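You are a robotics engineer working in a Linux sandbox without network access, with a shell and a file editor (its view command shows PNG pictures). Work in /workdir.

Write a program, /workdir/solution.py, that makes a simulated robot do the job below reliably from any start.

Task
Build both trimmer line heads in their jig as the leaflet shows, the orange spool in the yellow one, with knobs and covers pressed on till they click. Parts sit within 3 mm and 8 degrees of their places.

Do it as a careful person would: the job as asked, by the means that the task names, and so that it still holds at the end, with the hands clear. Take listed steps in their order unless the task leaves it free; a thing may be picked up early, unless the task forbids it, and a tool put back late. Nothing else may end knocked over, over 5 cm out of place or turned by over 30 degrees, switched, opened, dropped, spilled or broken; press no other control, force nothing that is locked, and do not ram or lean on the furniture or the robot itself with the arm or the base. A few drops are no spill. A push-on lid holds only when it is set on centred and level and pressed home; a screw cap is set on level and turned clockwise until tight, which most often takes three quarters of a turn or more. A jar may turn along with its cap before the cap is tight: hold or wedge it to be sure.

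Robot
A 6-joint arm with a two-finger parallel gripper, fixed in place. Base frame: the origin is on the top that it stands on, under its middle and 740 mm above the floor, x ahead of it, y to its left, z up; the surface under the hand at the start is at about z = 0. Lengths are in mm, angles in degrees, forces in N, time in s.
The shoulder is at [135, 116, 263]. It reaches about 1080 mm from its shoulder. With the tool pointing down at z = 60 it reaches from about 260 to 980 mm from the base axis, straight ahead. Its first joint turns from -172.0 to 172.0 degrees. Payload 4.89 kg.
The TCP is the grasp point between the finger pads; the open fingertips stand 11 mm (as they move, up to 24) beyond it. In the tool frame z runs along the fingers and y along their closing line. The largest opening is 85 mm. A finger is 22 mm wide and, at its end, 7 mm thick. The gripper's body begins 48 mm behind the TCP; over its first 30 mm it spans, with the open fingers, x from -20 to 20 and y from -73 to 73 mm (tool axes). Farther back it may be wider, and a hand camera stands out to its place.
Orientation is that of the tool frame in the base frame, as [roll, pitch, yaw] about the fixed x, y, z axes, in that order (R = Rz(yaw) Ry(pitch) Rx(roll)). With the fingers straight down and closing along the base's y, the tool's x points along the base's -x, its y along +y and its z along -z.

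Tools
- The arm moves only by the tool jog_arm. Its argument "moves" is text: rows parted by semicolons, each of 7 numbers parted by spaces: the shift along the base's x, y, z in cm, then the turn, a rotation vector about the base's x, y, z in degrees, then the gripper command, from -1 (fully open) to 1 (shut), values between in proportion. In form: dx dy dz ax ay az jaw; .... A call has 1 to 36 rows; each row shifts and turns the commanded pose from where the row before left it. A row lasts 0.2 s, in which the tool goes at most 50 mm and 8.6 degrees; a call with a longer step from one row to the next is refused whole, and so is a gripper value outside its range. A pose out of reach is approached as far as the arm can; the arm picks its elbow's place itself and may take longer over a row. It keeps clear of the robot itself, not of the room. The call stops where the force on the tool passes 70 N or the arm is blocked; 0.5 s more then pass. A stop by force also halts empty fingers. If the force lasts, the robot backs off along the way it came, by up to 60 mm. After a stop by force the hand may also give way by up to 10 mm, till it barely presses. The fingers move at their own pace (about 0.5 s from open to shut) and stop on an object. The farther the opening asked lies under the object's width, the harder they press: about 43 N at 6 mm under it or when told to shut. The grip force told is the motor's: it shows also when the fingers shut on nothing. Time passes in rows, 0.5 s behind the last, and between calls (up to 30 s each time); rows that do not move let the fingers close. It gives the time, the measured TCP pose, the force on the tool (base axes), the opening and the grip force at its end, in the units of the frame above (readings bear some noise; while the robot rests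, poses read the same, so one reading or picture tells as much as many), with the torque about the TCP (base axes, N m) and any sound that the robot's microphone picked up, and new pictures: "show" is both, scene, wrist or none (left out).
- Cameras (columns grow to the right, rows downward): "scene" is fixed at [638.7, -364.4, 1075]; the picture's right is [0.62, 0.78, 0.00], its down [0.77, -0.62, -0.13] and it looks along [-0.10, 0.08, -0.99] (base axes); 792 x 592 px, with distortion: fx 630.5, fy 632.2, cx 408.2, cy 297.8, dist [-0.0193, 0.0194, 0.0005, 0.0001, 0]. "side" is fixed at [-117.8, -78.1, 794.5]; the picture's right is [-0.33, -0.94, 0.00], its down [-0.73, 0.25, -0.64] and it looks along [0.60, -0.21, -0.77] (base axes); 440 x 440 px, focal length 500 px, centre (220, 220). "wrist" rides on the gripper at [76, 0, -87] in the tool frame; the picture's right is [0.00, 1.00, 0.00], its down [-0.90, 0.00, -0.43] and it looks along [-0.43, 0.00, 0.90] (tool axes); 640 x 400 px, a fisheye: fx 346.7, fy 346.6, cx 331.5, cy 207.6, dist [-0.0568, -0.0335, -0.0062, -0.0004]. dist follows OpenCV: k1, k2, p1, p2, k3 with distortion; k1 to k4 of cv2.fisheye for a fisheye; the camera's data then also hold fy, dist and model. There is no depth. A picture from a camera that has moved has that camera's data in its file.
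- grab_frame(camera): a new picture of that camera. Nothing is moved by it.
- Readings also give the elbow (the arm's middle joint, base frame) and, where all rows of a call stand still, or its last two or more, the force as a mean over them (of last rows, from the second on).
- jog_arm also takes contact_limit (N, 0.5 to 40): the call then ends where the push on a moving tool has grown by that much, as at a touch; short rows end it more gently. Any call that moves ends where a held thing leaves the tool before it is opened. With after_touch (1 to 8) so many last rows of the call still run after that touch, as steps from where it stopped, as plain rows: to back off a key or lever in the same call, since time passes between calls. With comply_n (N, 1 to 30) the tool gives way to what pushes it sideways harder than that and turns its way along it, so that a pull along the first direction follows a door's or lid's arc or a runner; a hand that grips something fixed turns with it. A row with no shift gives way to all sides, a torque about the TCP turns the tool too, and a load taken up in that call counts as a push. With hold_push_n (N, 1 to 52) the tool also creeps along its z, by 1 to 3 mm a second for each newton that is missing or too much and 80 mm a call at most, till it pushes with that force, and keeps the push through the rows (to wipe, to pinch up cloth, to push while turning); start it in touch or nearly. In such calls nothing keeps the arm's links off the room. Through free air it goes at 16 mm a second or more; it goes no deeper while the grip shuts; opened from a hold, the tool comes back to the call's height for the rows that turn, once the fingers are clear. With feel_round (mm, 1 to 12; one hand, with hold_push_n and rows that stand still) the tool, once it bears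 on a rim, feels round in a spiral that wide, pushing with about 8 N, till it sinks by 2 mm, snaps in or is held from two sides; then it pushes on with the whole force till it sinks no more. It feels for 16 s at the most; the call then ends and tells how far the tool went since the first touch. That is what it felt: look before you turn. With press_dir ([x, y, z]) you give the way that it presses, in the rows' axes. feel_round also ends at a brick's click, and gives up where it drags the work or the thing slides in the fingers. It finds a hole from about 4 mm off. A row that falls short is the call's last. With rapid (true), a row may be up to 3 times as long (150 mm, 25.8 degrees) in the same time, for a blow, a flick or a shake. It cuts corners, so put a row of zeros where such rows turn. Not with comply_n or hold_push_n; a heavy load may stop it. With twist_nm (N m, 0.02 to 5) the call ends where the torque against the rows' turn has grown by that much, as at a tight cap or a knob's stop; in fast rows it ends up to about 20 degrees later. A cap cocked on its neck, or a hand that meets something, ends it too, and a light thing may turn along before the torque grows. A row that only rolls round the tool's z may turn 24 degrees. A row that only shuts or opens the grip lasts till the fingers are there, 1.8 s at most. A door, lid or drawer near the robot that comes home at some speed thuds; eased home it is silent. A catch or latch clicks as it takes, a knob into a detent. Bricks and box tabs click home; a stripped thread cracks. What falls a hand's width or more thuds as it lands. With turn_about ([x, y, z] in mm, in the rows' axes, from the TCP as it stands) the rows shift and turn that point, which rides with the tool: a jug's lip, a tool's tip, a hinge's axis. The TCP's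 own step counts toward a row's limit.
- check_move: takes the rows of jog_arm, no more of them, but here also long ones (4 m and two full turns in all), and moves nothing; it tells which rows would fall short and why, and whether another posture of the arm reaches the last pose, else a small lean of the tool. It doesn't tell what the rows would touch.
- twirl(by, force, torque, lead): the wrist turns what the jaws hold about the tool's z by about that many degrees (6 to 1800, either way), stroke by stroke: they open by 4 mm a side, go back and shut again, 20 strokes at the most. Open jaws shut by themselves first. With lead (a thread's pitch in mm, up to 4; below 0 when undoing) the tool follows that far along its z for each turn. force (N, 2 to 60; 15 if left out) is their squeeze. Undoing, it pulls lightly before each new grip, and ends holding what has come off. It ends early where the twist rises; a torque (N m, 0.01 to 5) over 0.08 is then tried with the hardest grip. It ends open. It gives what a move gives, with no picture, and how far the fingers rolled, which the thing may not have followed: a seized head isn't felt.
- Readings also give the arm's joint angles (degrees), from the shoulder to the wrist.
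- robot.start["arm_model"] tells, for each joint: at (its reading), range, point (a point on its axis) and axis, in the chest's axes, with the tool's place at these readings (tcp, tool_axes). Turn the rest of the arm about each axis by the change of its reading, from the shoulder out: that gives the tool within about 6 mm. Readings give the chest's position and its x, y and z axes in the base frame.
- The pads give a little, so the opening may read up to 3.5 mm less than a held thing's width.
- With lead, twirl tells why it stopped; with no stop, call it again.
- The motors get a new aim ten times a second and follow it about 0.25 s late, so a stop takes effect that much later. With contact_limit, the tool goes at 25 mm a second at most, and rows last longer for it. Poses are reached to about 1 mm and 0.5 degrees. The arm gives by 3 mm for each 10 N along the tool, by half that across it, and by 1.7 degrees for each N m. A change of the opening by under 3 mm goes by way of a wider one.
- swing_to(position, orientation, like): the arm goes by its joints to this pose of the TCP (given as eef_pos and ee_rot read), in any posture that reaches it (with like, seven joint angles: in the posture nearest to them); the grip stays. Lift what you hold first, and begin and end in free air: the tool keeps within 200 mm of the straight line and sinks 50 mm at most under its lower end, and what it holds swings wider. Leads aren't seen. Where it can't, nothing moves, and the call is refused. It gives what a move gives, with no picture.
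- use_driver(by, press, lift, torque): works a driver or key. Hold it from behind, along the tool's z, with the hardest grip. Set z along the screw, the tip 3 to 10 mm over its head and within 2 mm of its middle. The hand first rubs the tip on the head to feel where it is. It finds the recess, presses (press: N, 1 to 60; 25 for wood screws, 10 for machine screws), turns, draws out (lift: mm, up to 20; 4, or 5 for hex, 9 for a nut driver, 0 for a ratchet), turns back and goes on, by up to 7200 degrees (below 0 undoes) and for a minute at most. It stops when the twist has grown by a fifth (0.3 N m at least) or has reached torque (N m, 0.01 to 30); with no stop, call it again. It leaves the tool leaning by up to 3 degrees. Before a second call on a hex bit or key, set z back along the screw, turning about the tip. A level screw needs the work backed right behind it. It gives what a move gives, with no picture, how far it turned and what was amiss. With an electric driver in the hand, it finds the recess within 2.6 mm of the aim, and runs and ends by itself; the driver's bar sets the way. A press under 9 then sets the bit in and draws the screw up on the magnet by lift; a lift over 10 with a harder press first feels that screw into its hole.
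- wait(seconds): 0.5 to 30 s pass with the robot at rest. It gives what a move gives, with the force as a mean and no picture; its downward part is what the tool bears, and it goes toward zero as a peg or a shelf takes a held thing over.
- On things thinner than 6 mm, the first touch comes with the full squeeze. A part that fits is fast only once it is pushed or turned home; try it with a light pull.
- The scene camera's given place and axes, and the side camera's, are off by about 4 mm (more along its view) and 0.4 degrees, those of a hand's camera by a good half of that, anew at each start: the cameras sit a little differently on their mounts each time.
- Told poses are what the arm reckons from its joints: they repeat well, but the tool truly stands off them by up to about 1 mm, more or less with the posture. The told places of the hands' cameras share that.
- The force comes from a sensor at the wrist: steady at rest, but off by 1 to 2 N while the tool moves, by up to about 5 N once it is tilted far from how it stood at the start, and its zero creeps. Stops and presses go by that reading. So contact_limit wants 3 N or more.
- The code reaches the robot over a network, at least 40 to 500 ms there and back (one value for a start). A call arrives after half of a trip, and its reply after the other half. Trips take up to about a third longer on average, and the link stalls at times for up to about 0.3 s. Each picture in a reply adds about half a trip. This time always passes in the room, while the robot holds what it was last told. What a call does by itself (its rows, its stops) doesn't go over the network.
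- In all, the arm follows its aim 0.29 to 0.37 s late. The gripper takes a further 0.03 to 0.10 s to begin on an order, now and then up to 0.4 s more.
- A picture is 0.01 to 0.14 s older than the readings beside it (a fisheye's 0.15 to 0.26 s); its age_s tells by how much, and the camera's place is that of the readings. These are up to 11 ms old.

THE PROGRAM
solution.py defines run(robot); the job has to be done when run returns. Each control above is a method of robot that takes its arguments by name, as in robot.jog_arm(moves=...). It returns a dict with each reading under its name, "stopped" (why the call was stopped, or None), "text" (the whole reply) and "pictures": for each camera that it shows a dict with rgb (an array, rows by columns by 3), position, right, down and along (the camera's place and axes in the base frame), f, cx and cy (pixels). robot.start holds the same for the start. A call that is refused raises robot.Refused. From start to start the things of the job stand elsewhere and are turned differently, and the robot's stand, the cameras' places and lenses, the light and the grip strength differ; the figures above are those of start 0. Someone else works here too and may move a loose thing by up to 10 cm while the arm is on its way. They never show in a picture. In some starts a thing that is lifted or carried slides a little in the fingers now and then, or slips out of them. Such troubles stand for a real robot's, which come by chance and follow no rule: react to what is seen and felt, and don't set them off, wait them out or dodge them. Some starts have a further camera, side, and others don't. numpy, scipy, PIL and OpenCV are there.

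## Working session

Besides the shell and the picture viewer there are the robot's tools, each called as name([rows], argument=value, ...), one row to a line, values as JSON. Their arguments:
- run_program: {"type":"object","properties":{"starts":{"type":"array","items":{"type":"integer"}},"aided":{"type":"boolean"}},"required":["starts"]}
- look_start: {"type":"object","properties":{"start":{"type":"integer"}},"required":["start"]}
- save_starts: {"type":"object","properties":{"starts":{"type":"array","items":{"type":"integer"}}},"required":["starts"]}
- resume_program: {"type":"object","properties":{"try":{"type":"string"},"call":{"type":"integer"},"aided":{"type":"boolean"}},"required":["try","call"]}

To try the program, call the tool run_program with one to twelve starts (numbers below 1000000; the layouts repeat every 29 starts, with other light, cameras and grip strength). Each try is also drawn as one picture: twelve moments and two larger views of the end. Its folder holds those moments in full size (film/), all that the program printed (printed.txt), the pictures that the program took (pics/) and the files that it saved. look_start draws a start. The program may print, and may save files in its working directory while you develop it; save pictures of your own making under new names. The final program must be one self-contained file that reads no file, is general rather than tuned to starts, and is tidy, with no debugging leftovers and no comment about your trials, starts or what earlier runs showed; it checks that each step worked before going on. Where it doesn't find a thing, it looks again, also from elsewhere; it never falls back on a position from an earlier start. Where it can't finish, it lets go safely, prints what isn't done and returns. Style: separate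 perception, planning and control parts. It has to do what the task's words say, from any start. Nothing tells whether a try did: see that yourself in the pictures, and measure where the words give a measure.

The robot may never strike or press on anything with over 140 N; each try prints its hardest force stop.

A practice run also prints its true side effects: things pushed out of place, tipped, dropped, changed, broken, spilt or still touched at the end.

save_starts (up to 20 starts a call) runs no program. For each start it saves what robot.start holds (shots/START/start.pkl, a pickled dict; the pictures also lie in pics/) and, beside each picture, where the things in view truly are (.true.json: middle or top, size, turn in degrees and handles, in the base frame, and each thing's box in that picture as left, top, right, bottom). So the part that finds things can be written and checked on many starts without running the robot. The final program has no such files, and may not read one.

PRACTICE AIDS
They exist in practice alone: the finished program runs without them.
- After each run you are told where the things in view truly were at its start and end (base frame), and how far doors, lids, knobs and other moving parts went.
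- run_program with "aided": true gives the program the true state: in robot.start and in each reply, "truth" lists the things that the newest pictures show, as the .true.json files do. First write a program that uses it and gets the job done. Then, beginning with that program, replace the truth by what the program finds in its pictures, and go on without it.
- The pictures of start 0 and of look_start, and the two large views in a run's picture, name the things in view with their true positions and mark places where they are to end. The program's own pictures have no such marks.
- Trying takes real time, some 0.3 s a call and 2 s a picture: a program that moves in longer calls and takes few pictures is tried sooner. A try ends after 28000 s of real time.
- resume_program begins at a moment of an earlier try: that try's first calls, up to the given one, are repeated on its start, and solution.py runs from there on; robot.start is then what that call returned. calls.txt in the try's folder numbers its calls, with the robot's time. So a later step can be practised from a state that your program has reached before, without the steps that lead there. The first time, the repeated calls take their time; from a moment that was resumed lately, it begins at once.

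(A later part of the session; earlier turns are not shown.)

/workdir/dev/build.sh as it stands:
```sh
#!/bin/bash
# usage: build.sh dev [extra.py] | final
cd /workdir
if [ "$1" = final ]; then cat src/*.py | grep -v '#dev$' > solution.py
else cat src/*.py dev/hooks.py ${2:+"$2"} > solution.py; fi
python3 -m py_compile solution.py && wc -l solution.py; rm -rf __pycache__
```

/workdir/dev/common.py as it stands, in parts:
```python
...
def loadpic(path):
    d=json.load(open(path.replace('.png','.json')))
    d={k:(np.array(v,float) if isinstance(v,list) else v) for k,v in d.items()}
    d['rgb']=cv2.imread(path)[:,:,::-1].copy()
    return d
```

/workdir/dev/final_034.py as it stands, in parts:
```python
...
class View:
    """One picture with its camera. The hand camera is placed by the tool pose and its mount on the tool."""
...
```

```bash
cd /workdir; tail -n +301 src/10_perception.py; cat dev/hooks.py; cat dev/common.py
```

```text
        steps = np.arange(-np.ceil(outer / self.step), np.ceil(outer / self.step) + 1) * self.step
        radius = np.hypot(*np.meshgrid(steps, steps))
        kernel = np.float32((radius <= outer) & (radius >= inner))
        tinted = self.view.sample(self.view.tints[tint], self.pixels) * self.known
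        total, known = (cv2.filter2D(layer, -1, kernel / kernel.sum(), borderType=cv2.BORDER_CONSTANT)
                        for layer in (tinted, self.known))
        return np.where(known > least_known, total / np.maximum(known, least_known), np.nan)

    def peaks(self, scores, least, spacing, count=12):
        """The places of the highest scores, best first."""
        scores, found = np.nan_to_num(scores, nan=-1.0), []
        while len(found) < count and scores.max() > least:
            row, column = np.unravel_index(scores.argmax(), scores.shape)
            found.append(self.points[row, column])
            cv2.circle(scores, (int(column), int(row)), int(spacing / self.step), -1.0, -1)
        return found


def find_jig(views):
    """The jig's pose, from its yellow and its red ring, or None."""
    best, best_score = None, 0.3
    for view in views:
        top = TopView(view, (300, -250), 800, RING_TOP, 2.5)
        rings = {}
        for colour in ("yellow", "red"):
            scores = top.mean(colour, 49, 42) - top.mean(colour, 35) - top.mean("table", 35) - top.mean(colour, 62, 55)
            rings[colour] = top.peaks(scores, 0.08, 40, 4)
        for colour, side in (("yellow", 1), ("red", -1)):
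            for ring in rings[colour]:
                frames = [upright(*ring[:2], yaw=yaw) @ pose((-side * RING_X, 0, 0)) for yaw in range(0, 360, 3)]
                plain = [view.sample(view.tints["table"], view.project(apply(frame, JIG.edges[::4, :3] * [1, 0.6, 1]))).mean()
                         for frame in frames]
                frames = [frame for frame, table in zip(frames, plain) if table < min(plain) + 0.05 < 0.2]
                if frames:
                    frame = fit([view], JIG, scan(view, JIG, frames, 4)[0])
                    score = likeness(view, JIG, frame)[0] * view.shows(apply(frame, JIG.edges[:, :3])).mean()
                    if score > best_score and rings_match(view, frame):
                        best, best_score = frame, score
    return best


def rings_match(view, jig):
    """Whether the jig's yellow and red ring are where this pose has them."""
    first, second = (view.project(apply(jig, spots(arc(45.7, RING_TOP, 40, x=x)))) for x in (RING_X, -RING_X))
    lead = view.tints["yellow"] - view.tints["red"]
    return view.sample(lead, first).mean() - view.sample(lead, second).mean() > 0.3


def find_leaflet(views, jig, guess=None):
    """The pose of the leaflet that stands behind the jig, from the borders of its face, or None.

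    A guess is refined, as far as the views allow.
    """
    slope = unit(np.array([0, LEAFLET_DEPTH, LEAFLET_HEIGHT]))
    along, up = np.linspace(-200, 200, 16)[:, None] * [1.0, 0, 0], np.linspace(10, 130, 8)[:, None] * slope

    def score(frames, inset):
        borders = [(along, slope)] + [(up + [side * LEAFLET_HALF, 0, 0], np.array([-side, 0, 0])) for side in (1, -1)]
        total = np.zeros((len(frames), 3))
        for index, (points, inward) in enumerate(borders):
            inner, outer = ((points + way * inset * inward) @ frames[:, :3, :3].transpose(0, 2, 1) + frames[:, None, :3, 3]
                            for way in (1, -1))
            for view in views:
                paper, table = view.tints["paper"], view.tints["table"]
                match = view.sample(paper, view.project(inner)) * view.sample(table, view.project(outer))
                total[:, index] += (match * view.shows(inner) * view.shows(outer)).mean(axis=1)
        return total

    best = jig @ upright(0, -280, yaw=180) if guess is None else guess
    stages = [((260, 170, 8), (41, 35, 5), 9), ((24, 16, 3), (13, 13, 7), 4), ((5, 4, 0.8), (7, 7, 5), 2)]
    for halves, counts, inset in stages[:2] if guess is None else stages[1:]:
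        grid = itertools.product(*(np.linspace(-half, half, count) for half, count in zip(halves, counts)))
        frames = np.array([best @ upright(x, y, yaw=yaw) for x, y, yaw in grid])
        scores = score(frames, inset)
        chosen = (scores @ [2, 1, 1] - 0.001 * length(frames[:, :3, 3] - best[:3, 3])).argmax()
        best = frames[chosen]
    front, left, right = scores[chosen]
    return best if front > 0.4 and (guess is not None or max(left, right) > 0.3) else guess


def behind_leaflet(view, leaflet, points):
    """Which points the leaflet hides or covers."""
    slope = np.degrees(np.arctan2(LEAFLET_HEIGHT, LEAFLET_DEPTH))
    to_face = inverse(leaflet @ pose(turn=(slope, 0, 0)))
    size = np.hypot(LEAFLET_DEPTH, LEAFLET_HEIGHT)
    hidden = ray_hits_box(apply(to_face, view.eye), apply(to_face, points),
                          (-LEAFLET_HALF - 7, -7, -4), (LEAFLET_HALF + 7, size + 7, 4))
    local = apply(inverse(leaflet), points)
    return hidden | ((abs(local[..., 0]) < LEAFLET_HALF + 7) & (local[..., 1] > -5))


def colour_of(view, kind, frame):
    """The part's colour: empty for the kinds that have but one, None if it is not this kind's."""
    shown = kind.shape.inside[in_sight(view, kind.shape, frame, kind.shape.inside)]
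    if len(shown) < 0.6 * len(kind.shape.inside):
        return None
    pixels = view.project(apply(frame, shown))
    hue, saturation, value = (view.sample(layer, pixels) for layer in (view.hue, view.saturation, view.value))
    if kind.name == "knob":
        return "" if np.median(value) < 85 and np.median(saturation) < 0.45 else None
    if kind.name in ("eyelet", "spring"):
        return "" if np.median(saturation) < 0.4 else None
    hue = np.median(hue[saturation >= np.median(saturation)])
    if np.percentile(saturation, 80) < 0.12 or np.median(value) < 35:
        return None
    if kind.name == "spool":
        stem = view.project(apply(frame, spots(arc(5, 39, 8))))
        white = np.median(view.sample(view.saturation, stem)) < 0.3 and np.median(view.sample(view.value, stem)) > 85
        return None if not white else "orange" if 5 < hue < 60 else "green" if 95 < hue < 160 else None
    return "red" if -45 < hue < 20 else "yellow" if 25 < hue < 90 else None


def recognise(view, kind, place, reach):
    """The upright part of this kind that fits best within reach of the place, or None."""
    turns = range(0, 180, 10) if kind.name == "eyelet" else [0]
    frame, _ = scan(view, kind.shape, [upright(*place[:2], yaw=yaw) for yaw in turns], reach)
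    if kind.name == "housing":
        frame, _ = scan(view, kind.shape, [frame @ pose(turn=(0, 0, yaw)) for yaw in range(0, 180, 3)], 0.8)
    frame = fit([view], kind.shape, frame)
    colour = colour_of(view, kind, frame)
    if colour is None:
        return None
    return Part(kind, colour, frame, float(likeness(view, kind.shape, frame)[0]), view.pixel_size(frame[:3, 3]))


def identify(view, kinds, place, reach):
    """The upright part of one of these kinds that stands within reach of the place, or None."""
    parts = [recognise(view, kind, place, reach) for kind in kinds]
    return max((part for part in parts if part and part.score > part.kind.least_score), key=lambda part: part.score, default=None)


def find_parts(view, jig, leaflet, middle, half):
    """The loose, upright parts that the view shows in a square round the middle."""
    top = TopView(view, middle, half + 60, 12.0)
    on_jig = abs(apply(inverse(jig), top.points)[..., :2]) < PLATE_HALF + 2
    top.known *= ~on_jig.all(axis=-1) & ~behind_leaflet(view, leaflet, top.points)
    found = []
    for names, tint, radius, margin, fill, reach in (
            (("housing", "cover"), "plastic", 43, 16, 0.6, 12), (("spool",), "thing", 29, 16, 0.2, 14),
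            (("knob",), "thing", 16, 13, 0.7, 8), (("eyelet", "spring"), "thing", 10, 10, 0.25, 6)):
        bare = top.mean("table", radius + margin + 8, radius + margin, least_known=0.5)
        scores = top.mean(tint, radius, least_known=0.8) * ramp(bare, 0.55, 0.8)
        for place in top.peaks(scores, fill, 2 * radius, count=16):
            if max(abs(place[:2] - middle[:2])) < half and all(apart(pose(place), part.pose) > part.kind.radius + 5 for part in found):
                found += filter(None, [identify(view, [KINDS[name] for name in names], place, reach)])
    return found


def attitudes(kind):
    """Ways in which a part may be turned, about 12 degrees apart."""
    if kind.name == "eyelet":
        return [pose(turn=(0, 0, yaw)) @ pose(turn=lean) @ pose(turn=face) for face in ((0, 0, 0), (90, 0, 0), (0, 90, 0))
                for lean in ((0, 0, 0), (25, 0, 0), (-25, 0, 0), (0, 25, 0), (0, -25, 0)) for yaw in range(0, 180, 10)]
    most = 90 if kind.reversible else 60 if kind.radius > 40 else 180
    return [pose(turn=tilt * heading(side)) for tilt in np.linspace(0, most, most // 12 + 1)
            for side in np.linspace(0, 360, int(1.5 + 29 * np.sin(np.radians(tilt))), endpoint=False)]


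def merit(views, part, blockers=()):
    return np.mean([evidence(view, part.kind.whole, part.pose, blockers=blockers)[0] for view in views])


def is_sunk_in(part, solids):
    """Whether a good deal of the part would lie inside these shapes."""
    return sum(shape.solid(apply(inverse(frame), part.hull)).mean() for shape, frame in solids) > 0.15


def find_lying(views, kind, place, blockers=(), solids=()):
    """The part of this kind, turned in any way near the place and outside the solids, that best explains the views."""
    shape, step, reach = kind.whole, 0.4 + 0.05 * kind.radius, 10 + 0.4 * kind.radius
    coarse = [view.blurred(0.45 * step / view.pixel_size(place)) for view in views]
    across, nudges = np.arange(-reach, reach + 0.1, step), (-step / 2, 0, step / 2)
    wide = np.array(list(itertools.product(across, across, (-14, 0, 14))))
    deep = np.array(list(itertools.product(nudges, nudges, np.arange(-40, 41, step))))
    parts = []
    for view in coarse:
        axes = np.array([(1, 0, 0), (0, 1, 0), (view.eye - place) / (view.eye - place)[2]])
        trials = []
        for turn in attitudes(kind):
            frame = pose(place) @ turn @ pose(-kind.height / 2 * UP)
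            scores = evidence(view, shape, frame, wide @ axes)
            trials.append((scores.max(), shifted(frame, wide[scores.argmax()] @ axes)))
        for _, frame in sorted(trials, key=lambda trial: -trial[0])[:10]:
            scores = sum(evidence(other, shape, frame, deep @ axes) for other in coarse)
            frame = fit(views, shape, shifted(frame, deep[scores.argmax()] @ axes), (2, 2, 2, 6, 6, 6), (5, 4, 3, 2, 1.5), blockers)
            score = np.mean([likeness(other, shape, frame, blockers=blockers)[0] for other in views])
            parts.append(Part(kind, "", frame, score, astray=True))
    parts = [part for part in parts if part.score > 0.29 and -5 < part.hull[:, 2].min() < 70 and not is_sunk_in(part, solids)]
    best = max(parts, key=lambda part: merit(views, part, blockers), default=None)
    note('lying', best and (best.middle, tilt_of(best.pose), best.score, merit(views, best, blockers) / kind.radius))  #dev
    return best if best and merit(views, best, blockers) > 0.8 * kind.radius else None


def find_strays(view, jig, leaflet, parts, before=None):
    """The places on the table, and the radii, of patches that are neither table nor jig nor one of these parts.

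    Given an earlier view from the same place, they are the things that have come since, on the jig too.
    """
    top = TopView(view, view.eye, 1.1 * view.eye[2], 0.0, 1.5)

    def covered(frame, half, height):
        return ray_hits_box(apply(inverse(frame), view.eye), apply(inverse(frame), top.points), (*-half, -3), (*half, height + 2))

    known = (top.known > 0) & ~behind_leaflet(view, leaflet, top.points)
    strange = known & (view.sample(view.tints["thing"], top.pixels) > 0.5)
    for part in parts:
        strange &= ~covered(part.pose, np.full(2, part.kind.radius + 2), part.kind.height)
    if before is None:
        strange &= ~covered(jig, PLATE_HALF + 3, PLATE_TOP)
    else:
        new, old = (each.sample(each.image, each.project(top.points)) for each in (view, before))
        change = np.maximum(cv2.erode(old, None) - new, new - cv2.dilate(old, None))
        strange &= (change > 8 + 0.1 * np.minimum(new, old)).any(axis=-1)
    _, _, boxes, middles = cv2.connectedComponentsWithStats(np.uint8(cv2.blur(np.float32(strange), (11, 11)) > 0.22))
    strays = []
    for (left, upper, width, height, area), (column, row) in zip(boxes[1:], middles[1:]):
        round_it = np.pad(known, 8)[upper:upper + height + 16, left:left + width + 16]
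        if round_it.mean() > 0.85:
            strays.append((top.points[int(row), int(column)], top.step * np.sqrt(area / np.pi)))
    return strays


def held_pose(view, part):
    """Where in the tool frame the held part is, if it hangs as deep and as level as it did; and its likeness there."""
    shape, frame = part.kind.shape, view.tool @ part.pose
    turns = range(-12, 13, 2) if part.kind.name == "housing" else [0]      # its round post may turn in the fingers
    across = np.outer((1, 0.2), (1, 1, 1)) * (Rotation.from_euler("z", yaw_of(view.tool), degrees=True).as_matrix().T[:2])
    frame, _ = scan(view, shape, [frame @ pose(turn=(0, 0, turn)) for turn in turns], 3.0, across, tinted=False)
    frame = fit([view], shape, frame, (1, 1, 0.01, 0.01, 0.01, 3 if len(turns) > 1 else 0.01))
    return inverse(view.tool) @ frame, likeness(view, shape, frame, tinted=False)[0]


def table_test(view):
    """A test of whether the view shows bare table within a radius of each place."""
    def is_bare(places, radius):
        disc = np.vstack([spots(arc(share * radius, 0, 14)) for share in (0.15, 0.45, 0.75, 1.0)])
        points = places[:, None] + disc
        tints = view.sample(view.tints["table"], view.project(points))
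        return (tints.mean(axis=1) > 0.9) & view.shows(points).all(axis=1)
    return is_bare


import time as _time, pickle as _pickle
_F = open('log.txt', 'w')
np.set_printoptions(precision=2, suppress=True, linewidth=200)
_N = [0, 0]
def note(*a): print(*[('%.2f' % x if isinstance(x, float) else x) for x in a], file=_F, flush=True)
_SKIP = ('text','pictures','truth','clock','eef_pos','ee_rot','force','mean force','ft_torque','opening','grasp_force','joint angles','elbow','chest position','chest axes','stopped')
def trace(arm, goal, options):
    r = arm.reading; _N[0] += 1
    extra = {k: str(v)[:150] for k, v in r.items() if k not in _SKIP and v is not None and 'joints allow' not in k and 'stopped in' not in k}
    if r.get('pictures'):
        _N[1] += 1; extra['pic'] = _N[1]
        with open('views.pkl', 'ab') as f: _pickle.dump((_N[1], arm.tool, arm.opening, arm.mount, r.get('truth'), r['pictures']['wrist']['position']), f)
    note('   >', r['clock'], r['eef_pos'], r['ee_rot'], 'F', r.get('mean force', r['force']), 'o', r['opening'], r['grasp_force'],
         {k: v for k, v in options.items() if k != 'show'} or '', (r['stopped'] or '')[:110], extra or '')
def truth_near(arm, frame, within=30, name=''):
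    return [(t['name'], t['centre'], t['yaw'], t['tilt'], t['foot_top_z']) for t in arm.reading.get('truth') or []
            if np.hypot(*(np.array(t['centre'][:2]) - frame[:2, 3])) < within and name in t['name']]
def keep(tag, views, *rest):
    with open('kept.pkl', 'ab') as f: _pickle.dump((tag, _N[1], len(views), [(r.jig, r.leaflet, [[(p.kind.name, p.colour, p.pose, p.astray) for p in ps] for ps in (r.loose, r.placed)]) if isinstance(r, Room) else r for r in rest]), f)
import json, pickle, glob, numpy as np, cv2
def truth(i):
    th={}
    for c in ['scene','wrist','side']:
        try: T=json.load(open(f'/workdir/shots/{i}/pics/000_{c}.true.json'))['things']
        except FileNotFoundError: continue
        for t in T: th[(t['name'],tuple(t['centre']))]=t
    return list(th.values())
def start(i): return pickle.load(open(f'/workdir/shots/{i}/start.pkl','rb'))
def loadpic(path):
    d=json.load(open(path.replace('.png','.json')))
    d={k:(np.array(v,float) if isinstance(v,list) else v) for k,v in d.items()}
    d['rgb']=cv2.imread(path)[:,:,::-1].copy()
    return d
```

```bash
cd /workdir; cp solution.py /workdir/dev/final_034.py; dev/build.sh dev; cd dev; timeout 500 python3 replay.py 034_start170 2>&1 | tail -20; ls /tmp/rp; cut -c1-200 /tmp/rp/log.txt | head -120
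```

```text
1914 solution.py
  File "<string>", line 1889, in run
  File "/workdir/dev/replay.py", line 35, in co
    def co(self,step): print(step,[(str(p),p.middle[:2].round().tolist(),round(p.grain,2)) for p in self.room.loose if p.kind.radius>40 or length(p.middle[:2]-(464,-427))<80],self.scout.dropped,flush=True); _co(self,step)
                                                                                                                                                                                                               ~~~^^^^^^^^^^^
  File "<string>", line 1857, in carry_out
  File "<string>", line 1833, in try_step
  File "<string>", line 1577, in locate
  File "<string>", line 1425, in look_from
  File "<string>", line 1390, in look
  File "<string>", line 1305, in follow
  File "/workdir/dev/replay.py", line 25, in jog_arm
    d=[length(t[:3,3]-s.tool[:3,3])+length(turn_between(t,s.tool))+1.0*i for i,t in enumerate(T)]; i=int(np.argmin(d))
                                                                                                         ~~~~~~~~~^^^
    return _wrapfunc(a, 'argmin', axis=axis, out=out, **kwds)
    return _wrapit(obj, method, *args, **kwds)
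    result = getattr(arr, method)(*args, **kwds)
ValueError: attempt to get argmin of an empty sequence
log.txt
room.pkl
views.pkl
   > 0 [np.float64(318.2), np.float64(-325.1), np.float64(170.0)] [np.float64(180.0), np.float64(-0.0), np.float64(-134.84)] F 0 o 85.00 0   {'heard': 'snap'}
PIC 003_wrist.png 1.40
   > 0 [np.float64(317.1), np.float64(-324.9), np.float64(170.4)] [np.float64(179.79), np.float64(-0.04), np.float64(-134.91)] F 0 o 85.00 0   {'heard': 'snap', 'pic': 1}
   > 0 [np.float64(299.0), np.float64(-419.7), np.float64(48.0)] [np.float64(180.0), np.float64(-0.0), np.float64(-89.91)] F 0 o 85.00 0   {'heard': 'snap'}
PIC 008_wrist.png 2.60
   > 0 [np.float64(298.0), np.float64(-420.8), np.float64(48.2)] [np.float64(179.97), np.float64(0.17), np.float64(-89.88)] F 0 o 85.00 0   {'heard': 'snap', 'pic': 2}
   > 0 [np.float64(348.7), np.float64(-251.7), np.float64(170.0)] [np.float64(-180.0), np.float64(0.0), np.float64(-89.91)] F 0 o 85.00 0   {'heard': 'snap'}
PIC 006_wrist.png 0.90
   > 0 [np.float64(348.5), np.float64(-251.9), np.float64(170.6)] [np.float64(179.96), np.float64(0.15), np.float64(-89.89)] F 0 o 85.00 0   {'heard': 'snap', 'pic': 3}
   > 0 [np.float64(299.0), np.float64(-419.8), np.float64(48.0)] [np.float64(-180.0), np.float64(0.0), np.float64(-179.91)] F 0 o 85.00 0   {'heard': 'snap'}
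PIC 011_wrist.png 1.50
   > 0 [np.float64(299.9), np.float64(-420.6), np.float64(48.0)] [np.float64(179.99), np.float64(-0.24), np.float64(-179.82)] F 0 o 85.00 0   {'heard': 'snap', 'pic': 4}
   > 0 [np.float64(298.8), np.float64(-284.0), np.float64(48.0)] [np.float64(180.0), np.float64(0.0), np.float64(-179.91)] F 0 o 85.00 0   {'heard': 'snap'}
PIC 013_wrist.png 1.90
   > 0 [np.float64(300.3), np.float64(-284.4), np.float64(48.3)] [np.float64(180.0), np.float64(-0.25), np.float64(-179.82)] F 0 o 85.00 0   {'heard': 'snap', 'pic': 5}
   > 0 [np.float64(349.0), np.float64(-451.7), np.float64(170.0)] [np.float64(180.0), np.float64(0.0), np.float64(90.09)] F 0 o 85.00 0   {'heard': 'snap'}
PIC 016_wrist.png 2.90
   > 0 [np.float64(350.4), np.float64(-453.9), np.float64(170.3)] [np.float64(-179.94), np.float64(0.14), np.float64(89.85)] F 0 o 85.00 0   {'heard': 'snap', 'pic': 6}
   > 0 [np.float64(298.8), np.float64(-283.9), np.float64(48.0)] [np.float64(-180.0), np.float64(-0.0), np.float64(90.09)] F 0 o 85.00 0   {'heard': 'snap'}
PIC 018_wrist.png 3.20
   > 0 [np.float64(299.9), np.float64(-286.5), np.float64(48.8)] [np.float64(-179.93), np.float64(0.13), np.float64(89.85)] F 0 o 85.00 0   {'heard': 'snap', 'pic': 7}
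   > 0 [np.float64(298.8), np.float64(-283.9), np.float64(48.0)] [np.float64(180.0), np.float64(0.0), np.float64(0.09)] F 0 o 85.00 0   {'heard': 'snap'}
PIC 021_wrist.png 2.60
   > 0 [np.float64(298.2), np.float64(-285.9), np.float64(48.3)] [np.float64(179.9), np.float64(0.42), np.float64(0.28)] F 0 o 85.00 0   {'heard': 'snap', 'pic': 8}
   > 0 [np.float64(299.0), np.float64(-419.7), np.float64(48.0)] [np.float64(-180.0), np.float64(0.0), np.float64(0.09)] F 0 o 85.00 0   {'heard': 'snap'}
PIC 023_wrist.png 3.20
   > 0 [np.float64(298.3), np.float64(-422.3), np.float64(48.7)] [np.float64(179.91), np.float64(0.41), np.float64(0.27)] F 0 o 85.00 0   {'heard': 'snap', 'pic': 9}
jig [ 298.43 -350.79    0.  ] 90.00 mount [ 76.62  -0.2  -84.1 ] leaflet [ -72.94 -231.46   -0.  ] -87.84
===== yellow housing of the yellow head
   > 0 [np.float64(298.5), np.float64(-350.8), np.float64(185.0)] [np.float64(-180.0), np.float64(0.0), np.float64(0.0)] F 0 o 85.00 0   {'heard': 'snap'}
PIC 026_wrist.png 2.00
   > 0 [np.float64(297.6), np.float64(-352.2), np.float64(185.3)] [np.float64(179.92), np.float64(-0.08), np.float64(-0.21)] F 0 o 85.00 0   {'heard': 'snap', 'pic': 10}
overlook []
   > 0 [np.float64(298.4), np.float64(-590.8), np.float64(185.0)] [np.float64(-180.0), np.float64(10.0), np.float64(90.01)] F 0 o 85.00 0   {'heard': 'snap'}
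PIC 029_wrist.png 1.80
   > 0 [np.float64(299.8), np.float64(-590.8), np.float64(185.5)] [np.float64(179.95), np.float64(10.22), np.float64(89.69)] F 0 o 85.00 0   {'heard': 'snap', 'pic': 11}
   > 0 [np.float64(378.4), np.float64(-190.8), np.float64(185.0)] [np.float64(180.0), np.float64(-15.01), np.float64(90.0)] F 0 o 85.00 0   {'heard': 'snap'}
PIC 032_wrist.png 2.30
   > 0 [np.float64(380.0), np.float64(-191.8), np.float64(184.9)] [np.float64(-179.88), np.float64(-14.9), np.float64(89.68)] F 0 o 85.00 0   {'heard': 'snap', 'pic': 12}
   > 0 [np.float64(378.4), np.float64(-30.8), np.float64(185.0)] [np.float64(180.0), np.float64(-15.0), np.float64(90.01)] F 0 o 85.00 0   {'heard': 'snap'}
PIC 034_wrist.png 2.10
   > 0 [np.float64(379.5), np.float64(-32.4), np.float64(185.0)] [np.float64(-179.84), np.float64(-14.91), np.float64(90.11)] F 0 o 85.00 0   {'heard': 'snap', 'pic': 13}
   > 0 [np.float64(138.4), np.float64(-430.8), np.float64(185.0)] [np.float64(-180.0), np.float64(-15.0), np.float64(-180.0)] F 0 o 85.00 0   {'heard': 'snap'}
PIC 037_wrist.png 2.70
   > 0 [np.float64(139.4), np.float64(-428.8), np.float64(184.9)] [np.float64(179.81), np.float64(-15.09), np.float64(179.7)] F 0 o 85.00 0   {'heard': 'snap', 'pic': 14}
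   > 0 [np.float64(378.5), np.float64(-750.8), np.float64(185.0)] [np.float64(-180.0), np.float64(-15.0), np.float64(-89.99)] F 0 o 85.00 0   {'heard': 'snap'}
PIC 040_wrist.png 2.00
   > 0 [np.float64(377.4), np.float64(-749.6), np.float64(185.1)] [np.float64(179.61), np.float64(-15.04), np.float64(-90.02)] F 0 o 85.00 0   {'heard': 'snap', 'pic': 15}
   > 0 [np.float64(138.5), np.float64(-750.8), np.float64(185.0)] [np.float64(180.0), np.float64(-15.0), np.float64(-135.0)] F 0 o 85.00 0   {'heard': 'snap'}
PIC 045_wrist.png 92.30
   > 0 [np.float64(139.8), np.float64(-750.8), np.float64(185.0)] [np.float64(179.87), np.float64(-14.69), np.float64(135.01)] F 0 o 85.00 0   {'heard': 'snap', 'pic': 16}
   > 0 [np.float64(538.4), np.float64(-590.8), np.float64(185.0)] [np.float64(180.0), np.float64(-15.0), np.float64(-134.99)] F 0 o 85.00 0   {'heard': 'snap'}
PIC 054_wrist.png 381.50
   > 0 [np.float64(380.9), np.float64(-351.3), np.float64(184.9)] [np.float64(179.98), np.float64(9.87), np.float64(134.78)] F 0 o 85.00 0   {'heard': 'snap', 'pic': 17}
   > 0 [np.float64(378.4), np.float64(129.2), np.float64(185.0)] [np.float64(-180.0), np.float64(-15.0), np.float64(90.0)] F 0 o 85.00 0   {'heard': 'snap'}
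PIC 060_wrist.png 294.80
   > 0 [np.float64(219.1), np.float64(130.1), np.float64(186.0)] [np.float64(179.9), np.float64(-14.87), np.float64(-135.46)] F 0 o 85.00 0   {'heard': 'snap', 'pic': 18}
   > 0 [np.float64(218.5), np.float64(-190.8), np.float64(185.0)] [np.float64(-180.0), np.float64(-15.0), np.float64(-179.99)] F 0 o 85.00 0   {'heard': 'snap'}
PIC 067_wrist.png 224.90
   > 0 [np.float64(140.0), np.float64(-350.3), np.float64(185.0)] [np.float64(179.79), np.float64(-15.3), np.float64(-134.9)] F 0 o 85.00 0   {'heard': 'snap', 'pic': 19}
   > 0 [np.float64(458.4), np.float64(49.2), np.float64(185.0)] [np.float64(180.0), np.float64(-15.0), np.float64(90.0)] F 0 o 85.00 0   {'heard': 'snap'}
PIC 074_wrist.png 171.40
   > 0 [np.float64(460.7), np.float64(-31.4), np.float64(185.5)] [np.float64(-179.69), np.float64(-15.2), np.float64(179.77)] F 0 o 85.00 0   {'heard': 'snap', 'pic': 20}
   > 0 [np.float64(538.4), np.float64(-30.7), np.float64(185.0)] [np.float64(180.0), np.float64(10.0), np.float64(-180.0)] F 0 o 85.00 0   {'heard': 'snap'}
PIC 077_wrist.png 205.90
   > 0 [np.float64(538.9), np.float64(130.3), np.float64(185.3)] [np.float64(179.84), np.float64(10.03), np.float64(-135.15)] F 0 o 85.00 0   {'heard': 'snap', 'pic': 21}
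   > 0 [np.float64(538.5), np.float64(-750.8), np.float64(185.0)] [np.float64(-180.0), np.float64(10.0), np.float64(-180.0)] F 0 o 85.00 0   {'heard': 'snap'}
PIC 087_wrist.png 176.70
   > 0 [np.float64(538.1), np.float64(-669.9), np.float64(184.8)] [np.float64(179.83), np.float64(-14.92), np.float64(-89.89)] F 0 o 85.00 0   {'heard': 'snap', 'pic': 22}
   > 0 [np.float64(58.5), np.float64(-510.8), np.float64(185.0)] [np.float64(-180.0), np.float64(-15.0), np.float64(-179.99)] F 0 o 85.00 0   {'heard': 'snap'}
PIC 092_wrist.png 137.90
   > 0 [np.float64(57.8), np.float64(-511.2), np.float64(185.2)] [np.float64(179.94), np.float64(10.1), np.float64(45.08)] F 0 o 85.00 0   {'heard': 'snap', 'pic': 23}
   > 0 [np.float64(298.4), np.float64(-30.8), np.float64(185.0)] [np.float64(-180.0), np.float64(-15.0), np.float64(135.0)] F 0 o 85.00 0   {'heard': 'snap'}
PIC 097_wrist.png 172.60
   > 0 [np.float64(299.2), np.float64(51.0), np.float64(185.4)] [np.float64(179.97), np.float64(-15.33), np.float64(-135.21)] F 0 o 85.00 0   {'heard': 'snap', 'pic': 24}
   > 0 [np.float64(458.4), np.float64(-830.7), np.float64(185.0)] [np.float64(180.0), np.float64(-15.0), np.float64(-89.99)] F 0 o 85.00 0   {'heard': 'snap'}
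PIC 109_wrist.png 428.10
   > 0 [np.float64(219.5), np.float64(-670.6), np.float64(185.6)] [np.float64(-179.69), np.float64(10.06), np.float64(134.72)] F 0 o 85.00 0   {'heard': 'snap', 'pic': 25}
   > 0 [np.float64(58.4), np.float64(-750.8), np.float64(185.0)] [np.float64(180.0), np.float64(10.0), np.float64(45.01)] F 0 o 85.00 0   {'heard': 'snap'}
PIC 121_wrist.png 262.10
   > 0 [np.float64(57.7), np.float64(-829.1), np.float64(184.7)] [np.float64(179.89), np.float64(10.07), np.float64(-134.7)] F 0 o 85.00 0   {'heard': 'snap', 'pic': 26}
   > 0 [np.float64(378.4), np.float64(-430.8), np.float64(185.0)] [np.float64(-180.0), np.float64(-15.0), np.float64(-135.0)] F 0 o 85.00 0   {'heard': 'snap'}
PIC 128_wrist.png 224.40
   > 0 [np.float64(220.2), np.float64(-350.2), np.float64(184.8)] [np.float64(-179.89), np.float64(-14.81), np.float64(-179.84)] F 0 o 85.00 0   {'heard': 'snap', 'pic': 27}
   > 0 [np.float64(538.4), np.float64(-110.8), np.float64(185.0)] [np.float64(-180.0), np.float64(10.0), np.float64(135.0)] F 0 o 85.00 0   {'heard': 'snap'}
PIC 135_wrist.png 82.20
   > 0 [np.float64(539.7), np.float64(-31.0), np.float64(185.3)] [np.float64(-179.89), np.float64(10.23), np.float64(134.76)] F 0 o 85.00 0   {'heard': 'snap', 'pic': 28}
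   > 0 [np.float64(298.4), np.float64(49.2), np.float64(185.0)] [np.float64(180.0), np.float64(-15.0), np.float64(135.01)] F 0 o 85.00 0   {'heard': 'snap'}
PIC 137_wrist.png 225.00
   > 0 [np.float64(459.9), np.float64(128.5), np.float64(185.5)] [np.float64(179.81), np.float64(-15.11), np.float64(90.01)] F 0 o 85.00 0   {'heard': 'snap', 'pic': 29}
   > 0 [np.float64(538.5), np.float64(-830.8), np.float64(185.0)] [np.float64(180.0), np.float64(-14.99), np.float64(-89.99)] F 0 o 85.00 0   {'heard': 'snap'}
PIC 142_wrist.png 341.00
   > 0 [np.float64(298.8), np.float64(-669.2), np.float64(185.4)] [np.float64(-179.94), np.float64(9.81), np.float64(-134.83)] F 0 o 85.00 0   {'heard': 'snap', 'pic': 30}
   > 0 [np.float64(458.4), np.float64(-510.8), np.float64(185.0)] [np.float64(180.0), np.float64(10.0), np.float64(-180.0)] F 0 o 85.00 0   {'heard': 'snap'}
PIC 144_wrist.png 236.40
   > 0 [np.float64(298.9), np.float64(-350.1), np.float64(184.8)] [np.float64(179.85), np.float64(0.02), np.float64(-179.99)] F 0 o 85.00 0   {'heard': 'snap', 'pic': 31}
   > 0 [np.float64(218.4), np.float64(129.2), np.float64(185.0)] [np.float64(180.0), np.float64(-15.0), np.float64(-134.99)] F 0 o 85.00 0   {'heard': 'snap'}
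```

```bash
cd /workdir/dev; cat > t40.py <<'E'
import sys, os, glob
os.makedirs('/tmp/rp',exist_ok=True)
from common import *
os.chdir('/tmp/rp')
exec(open('/workdir/dev/final_034.py').read())
D='/workdir/runs/034_start170/pics/'
rows=[]
for n in ('003','029','037'):
    p=loadpic(D+n+'_wrist.png'); v=View(p)
    rgb=p['rgb']; hsv=cv2.cvtColor(rgb,cv2.COLOR_RGB2HSV); g=cv2.inRange(hsv,(32,25,40),(85,130,255))>0
    print(n,g.sum(),np.median(rgb[g],axis=0), np.percentile(rgb[...,0],99.7))
    rows.append(np.hstack([rgb[:,:,::-1],np.dstack([np.uint8(255*v.tints['table'])]*3)]))
cv2.imwrite('/workdir/v/a.png',np.vstack(rows))
E
python3 t40.py; grep -c stock /tmp/rp/log.txt
```

```text
003 179 [153. 175.  94.] 255.0
029 315 [134. 152.  82.] 255.0
037 0 [nan nan nan] 255.0
0
numpy/_core/fromnumeric.py:3860: RuntimeWarning: Mean of empty slice.
  return _methods._mean(a, axis=axis, dtype=dtype,
numpy/_core/_methods.py:136: RuntimeWarning: invalid value encountered in divide
  ret = um.true_divide(
```

View /workdir/v/a.png

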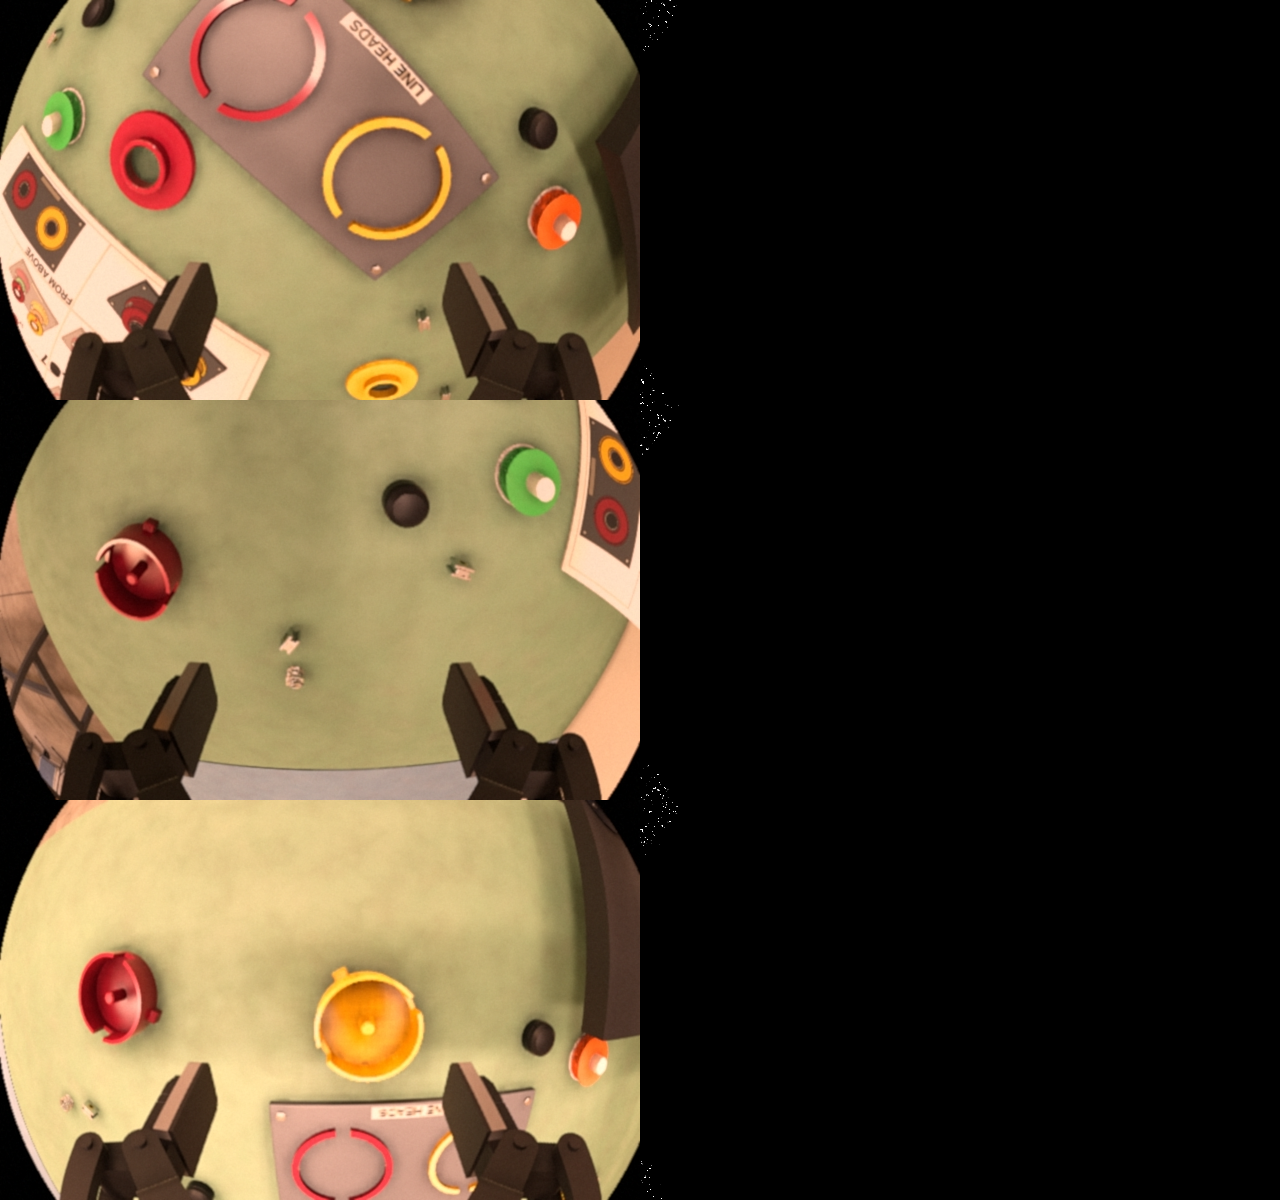

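save_starts(starts=[1000,1001,1002,1003,1004,1005,1006,1007,1008,1009,1010,1011,1012,1013,1014,1015,1016,1017,1018,1019])

```text
shots/1000: start.pkl, pics/000_scene.true.json, pics/000_wrist.true.json, pics/000_side.true.json
shots/1001: start.pkl, pics/000_scene.true.json, pics/000_wrist.true.json, pics/000_side.true.json
shots/1002: start.pkl, pics/000_scene.true.json, pics/000_wrist.true.json, pics/000_side.true.json
shots/1003: start.pkl, pics/000_scene.true.json, pics/000_wrist.true.json, pics/000_side.true.json
shots/1004: start.pkl, pics/000_scene.true.json, pics/000_wrist.true.json, pics/000_side.true.json
shots/1005: start.pkl, pics/000_scene.true.json, pics/000_wrist.true.json, pics/000_side.true.json
shots/1006: start.pkl, pics/000_scene.true.json, pics/000_wrist.true.json, pics/000_side.true.json
shots/1007: start.pkl, pics/000_scene.true.json, pics/000_wrist.true.json, pics/000_side.true.json
shots/1008: start.pkl, pics/000_scene.true.json, pics/000_wrist.true.json, pics/000_side.true.json
shots/1009: start.pkl, pics/000_scene.true.json, pics/000_wrist.true.json, pics/000_side.true.json
shots/1010: start.pkl, pics/000_scene.true.json, pics/000_wrist.true.json, pics/000_side.true.json
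shots/1011: start.pkl, pics/000_scene.true.json, pics/000_wrist.true.json, pics/000_side.true.json
shots/1012: start.pkl, pics/000_scene.true.json, pics/000_wrist.true.json, pics/000_side.true.json
shots/1013: start.pkl, pics/000_scene.true.json, pics/000_wrist.true.json, pics/000_side.true.json
shots/1014: start.pkl, pics/000_scene.true.json, pics/000_wrist.true.json, pics/000_side.true.json
shots/1015: start.pkl, pics/000_scene.true.json, pics/000_wrist.true.json, pics/000_side.true.json
shots/1016: start.pkl, pics/000_scene.true.json, pics/000_wrist.true.json, pics/000_side.true.json
shots/1017: start.pkl, pics/000_scene.true.json, pics/000_wrist.true.json, pics/000_side.true.json
shots/1018: start.pkl, pics/000_scene.true.json, pics/000_wrist.true.json, pics/000_side.true.json
shots/1019: start.pkl, pics/000_scene.true.json, pics/000_wrist.true.json, pics/000_side.true.json
```

save_starts(starts=[1020,1021,1022,1023,1024,1025,1026,1027,1028,1029,1030,1031,1032,1033,1034,1035,1036,1037,1038,1039])

```text
shots/1020: start.pkl, pics/000_scene.true.json, pics/000_wrist.true.json, pics/000_side.true.json
shots/1021: start.pkl, pics/000_scene.true.json, pics/000_wrist.true.json, pics/000_side.true.json
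shots/1022: start.pkl, pics/000_scene.true.json, pics/000_wrist.true.json, pics/000_side.true.json
shots/1023: start.pkl, pics/000_scene.true.json, pics/000_wrist.true.json, pics/000_side.true.json
shots/1024: start.pkl, pics/000_scene.true.json, pics/000_wrist.true.json, pics/000_side.true.json
shots/1025: start.pkl, pics/000_scene.true.json, pics/000_wrist.true.json, pics/000_side.true.json
shots/1026: start.pkl, pics/000_scene.true.json, pics/000_wrist.true.json, pics/000_side.true.json
shots/1027: start.pkl, pics/000_scene.true.json, pics/000_wrist.true.json, pics/000_side.true.json
shots/1028: start.pkl, pics/000_scene.true.json, pics/000_wrist.true.json, pics/000_side.true.json
shots/1029: start.pkl, pics/000_scene.true.json, pics/000_wrist.true.json, pics/000_side.true.json
shots/1030: start.pkl, pics/000_scene.true.json, pics/000_wrist.true.json, pics/000_side.true.json
shots/1031: start.pkl, pics/000_scene.true.json, pics/000_wrist.true.json, pics/000_side.true.json
shots/1032: start.pkl, pics/000_scene.true.json, pics/000_wrist.true.json, pics/000_side.true.json
shots/1033: start.pkl, pics/000_scene.true.json, pics/000_wrist.true.json, pics/000_side.true.json
shots/1034: start.pkl, pics/000_scene.true.json, pics/000_wrist.true.json, pics/000_side.true.json
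shots/1035: start.pkl, pics/000_scene.true.json, pics/000_wrist.true.json, pics/000_side.true.json
shots/1036: start.pkl, pics/000_scene.true.json, pics/000_wrist.true.json, pics/000_side.true.json
shots/1037: start.pkl, pics/000_scene.true.json, pics/000_wrist.true.json, pics/000_side.true.json
shots/1038: start.pkl, pics/000_scene.true.json, pics/000_wrist.true.json, pics/000_side.true.json
shots/1039: start.pkl, pics/000_scene.true.json, pics/000_wrist.true.json, pics/000_side.true.json
```

save_starts(starts=[1040,1041,1042,1043,1044,1045,1046,1047,1048,1049,1050,1051,1052,1053,1054,1055,1056,1057,1058,1059])

```text
shots/1040: start.pkl, pics/000_scene.true.json, pics/000_wrist.true.json, pics/000_side.true.json
shots/1041: start.pkl, pics/000_scene.true.json, pics/000_wrist.true.json, pics/000_side.true.json
shots/1042: start.pkl, pics/000_scene.true.json, pics/000_wrist.true.json, pics/000_side.true.json
shots/1043: start.pkl, pics/000_scene.true.json, pics/000_wrist.true.json, pics/000_side.true.json
shots/1044: start.pkl, pics/000_scene.true.json, pics/000_wrist.true.json, pics/000_side.true.json
shots/1045: start.pkl, pics/000_scene.true.json, pics/000_wrist.true.json, pics/000_side.true.json
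shots/1046: start.pkl, pics/000_scene.true.json, pics/000_wrist.true.json, pics/000_side.true.json
shots/1047: start.pkl, pics/000_scene.true.json, pics/000_wrist.true.json, pics/000_side.true.json
shots/1048: start.pkl, pics/000_scene.true.json, pics/000_wrist.true.json, pics/000_side.true.json
shots/1049: start.pkl, pics/000_scene.true.json, pics/000_wrist.true.json, pics/000_side.true.json
shots/1050: start.pkl, pics/000_scene.true.json, pics/000_wrist.true.json, pics/000_side.true.json
shots/1051: start.pkl, pics/000_scene.true.json, pics/000_wrist.true.json, pics/000_side.true.json
shots/1052: start.pkl, pics/000_scene.true.json, pics/000_wrist.true.json, pics/000_side.true.json
shots/1053: start.pkl, pics/000_scene.true.json, pics/000_wrist.true.json, pics/000_side.true.json
shots/1054: start.pkl, pics/000_scene.true.json, pics/000_wrist.true.json, pics/000_side.true.json
shots/1055: start.pkl, pics/000_scene.true.json, pics/000_wrist.true.json, pics/000_side.true.json
shots/1056: start.pkl, pics/000_scene.true.json, pics/000_wrist.true.json, pics/000_side.true.json
shots/1057: start.pkl, pics/000_scene.true.json, pics/000_wrist.true.json, pics/000_side.true.json
shots/1058: start.pkl, pics/000_scene.true.json, pics/000_wrist.true.json, pics/000_side.true.json
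shots/1059: start.pkl, pics/000_scene.true.json, pics/000_wrist.true.json, pics/000_side.true.json
```

save_starts(starts=[1060,1061,1062,1063,1064,1065,1066,1067,1068,1069,1070,1071,1072,1073,1074,1075,1076,1077,1078,1079])

```text
shots/1060: start.pkl, pics/000_scene.true.json, pics/000_wrist.true.json, pics/000_side.true.json
shots/1061: start.pkl, pics/000_scene.true.json, pics/000_wrist.true.json, pics/000_side.true.json
shots/1062: start.pkl, pics/000_scene.true.json, pics/000_wrist.true.json, pics/000_side.true.json
shots/1063: start.pkl, pics/000_scene.true.json, pics/000_wrist.true.json, pics/000_side.true.json
shots/1064: start.pkl, pics/000_scene.true.json, pics/000_wrist.true.json, pics/000_side.true.json
shots/1065: start.pkl, pics/000_scene.true.json, pics/000_wrist.true.json, pics/000_side.true.json
shots/1066: start.pkl, pics/000_scene.true.json, pics/000_wrist.true.json, pics/000_side.true.json
shots/1067: start.pkl, pics/000_scene.true.json, pics/000_wrist.true.json, pics/000_side.true.json
shots/1068: start.pkl, pics/000_scene.true.json, pics/000_wrist.true.json, pics/000_side.true.json
shots/1069: start.pkl, pics/000_scene.true.json, pics/000_wrist.true.json, pics/000_side.true.json
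shots/1070: start.pkl, pics/000_scene.true.json, pics/000_wrist.true.json, pics/000_side.true.json
shots/1071: start.pkl, pics/000_scene.true.json, pics/000_wrist.true.json, pics/000_side.true.json
shots/1072: start.pkl, pics/000_scene.true.json, pics/000_wrist.true.json, pics/000_side.true.json
shots/1073: start.pkl, pics/000_scene.true.json, pics/000_wrist.true.json, pics/000_side.true.json
shots/1074: start.pkl, pics/000_scene.true.json, pics/000_wrist.true.json, pics/000_side.true.json
shots/1075: start.pkl, pics/000_scene.true.json, pics/000_wrist.true.json, pics/000_side.true.json
shots/1076: start.pkl, pics/000_scene.true.json, pics/000_wrist.true.json, pics/000_side.true.json
shots/1077: start.pkl, pics/000_scene.true.json, pics/000_wrist.true.json, pics/000_side.true.json
shots/1078: start.pkl, pics/000_scene.true.json, pics/000_wrist.true.json, pics/000_side.true.json
shots/1079: start.pkl, pics/000_scene.true.json, pics/000_wrist.true.json, pics/000_side.true.json
```

save_starts(starts=[1080,1081,1082,1083,1084,1085,1086,1087,1088,1089,1090,1091,1092,1093,1094,1095,1096,1097,1098,1099])

```text
shots/1080: start.pkl, pics/000_scene.true.json, pics/000_wrist.true.json, pics/000_side.true.json
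shots/1081: start.pkl, pics/000_scene.true.json, pics/000_wrist.true.json, pics/000_side.true.json
shots/1082: start.pkl, pics/000_scene.true.json, pics/000_wrist.true.json, pics/000_side.true.json
shots/1083: start.pkl, pics/000_scene.true.json, pics/000_wrist.true.json, pics/000_side.true.json
shots/1084: start.pkl, pics/000_scene.true.json, pics/000_wrist.true.json, pics/000_side.true.json
shots/1085: start.pkl, pics/000_scene.true.json, pics/000_wrist.true.json, pics/000_side.true.json
shots/1086: start.pkl, pics/000_scene.true.json, pics/000_wrist.true.json, pics/000_side.true.json
shots/1087: start.pkl, pics/000_scene.true.json, pics/000_wrist.true.json, pics/000_side.true.json
shots/1088: start.pkl, pics/000_scene.true.json, pics/000_wrist.true.json, pics/000_side.true.json
shots/1089: start.pkl, pics/000_scene.true.json, pics/000_wrist.true.json, pics/000_side.true.json
shots/1090: start.pkl, pics/000_scene.true.json, pics/000_wrist.true.json, pics/000_side.true.json
shots/1091: start.pkl, pics/000_scene.true.json, pics/000_wrist.true.json, pics/000_side.true.json
shots/1092: start.pkl, pics/000_scene.true.json, pics/000_wrist.true.json, pics/000_side.true.json
shots/1093: start.pkl, pics/000_scene.true.json, pics/000_wrist.true.json, pics/000_side.true.json
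shots/1094: start.pkl, pics/000_scene.true.json, pics/000_wrist.true.json, pics/000_side.true.json
shots/1095: start.pkl, pics/000_scene.true.json, pics/000_wrist.true.json, pics/000_side.true.json
shots/1096: start.pkl, pics/000_scene.true.json, pics/000_wrist.true.json, pics/000_side.true.json
shots/1097: start.pkl, pics/000_scene.true.json, pics/000_wrist.true.json, pics/000_side.true.json
shots/1098: start.pkl, pics/000_scene.true.json, pics/000_wrist.true.json, pics/000_side.true.json
shots/1099: start.pkl, pics/000_scene.true.json, pics/000_wrist.true.json, pics/000_side.true.json
```

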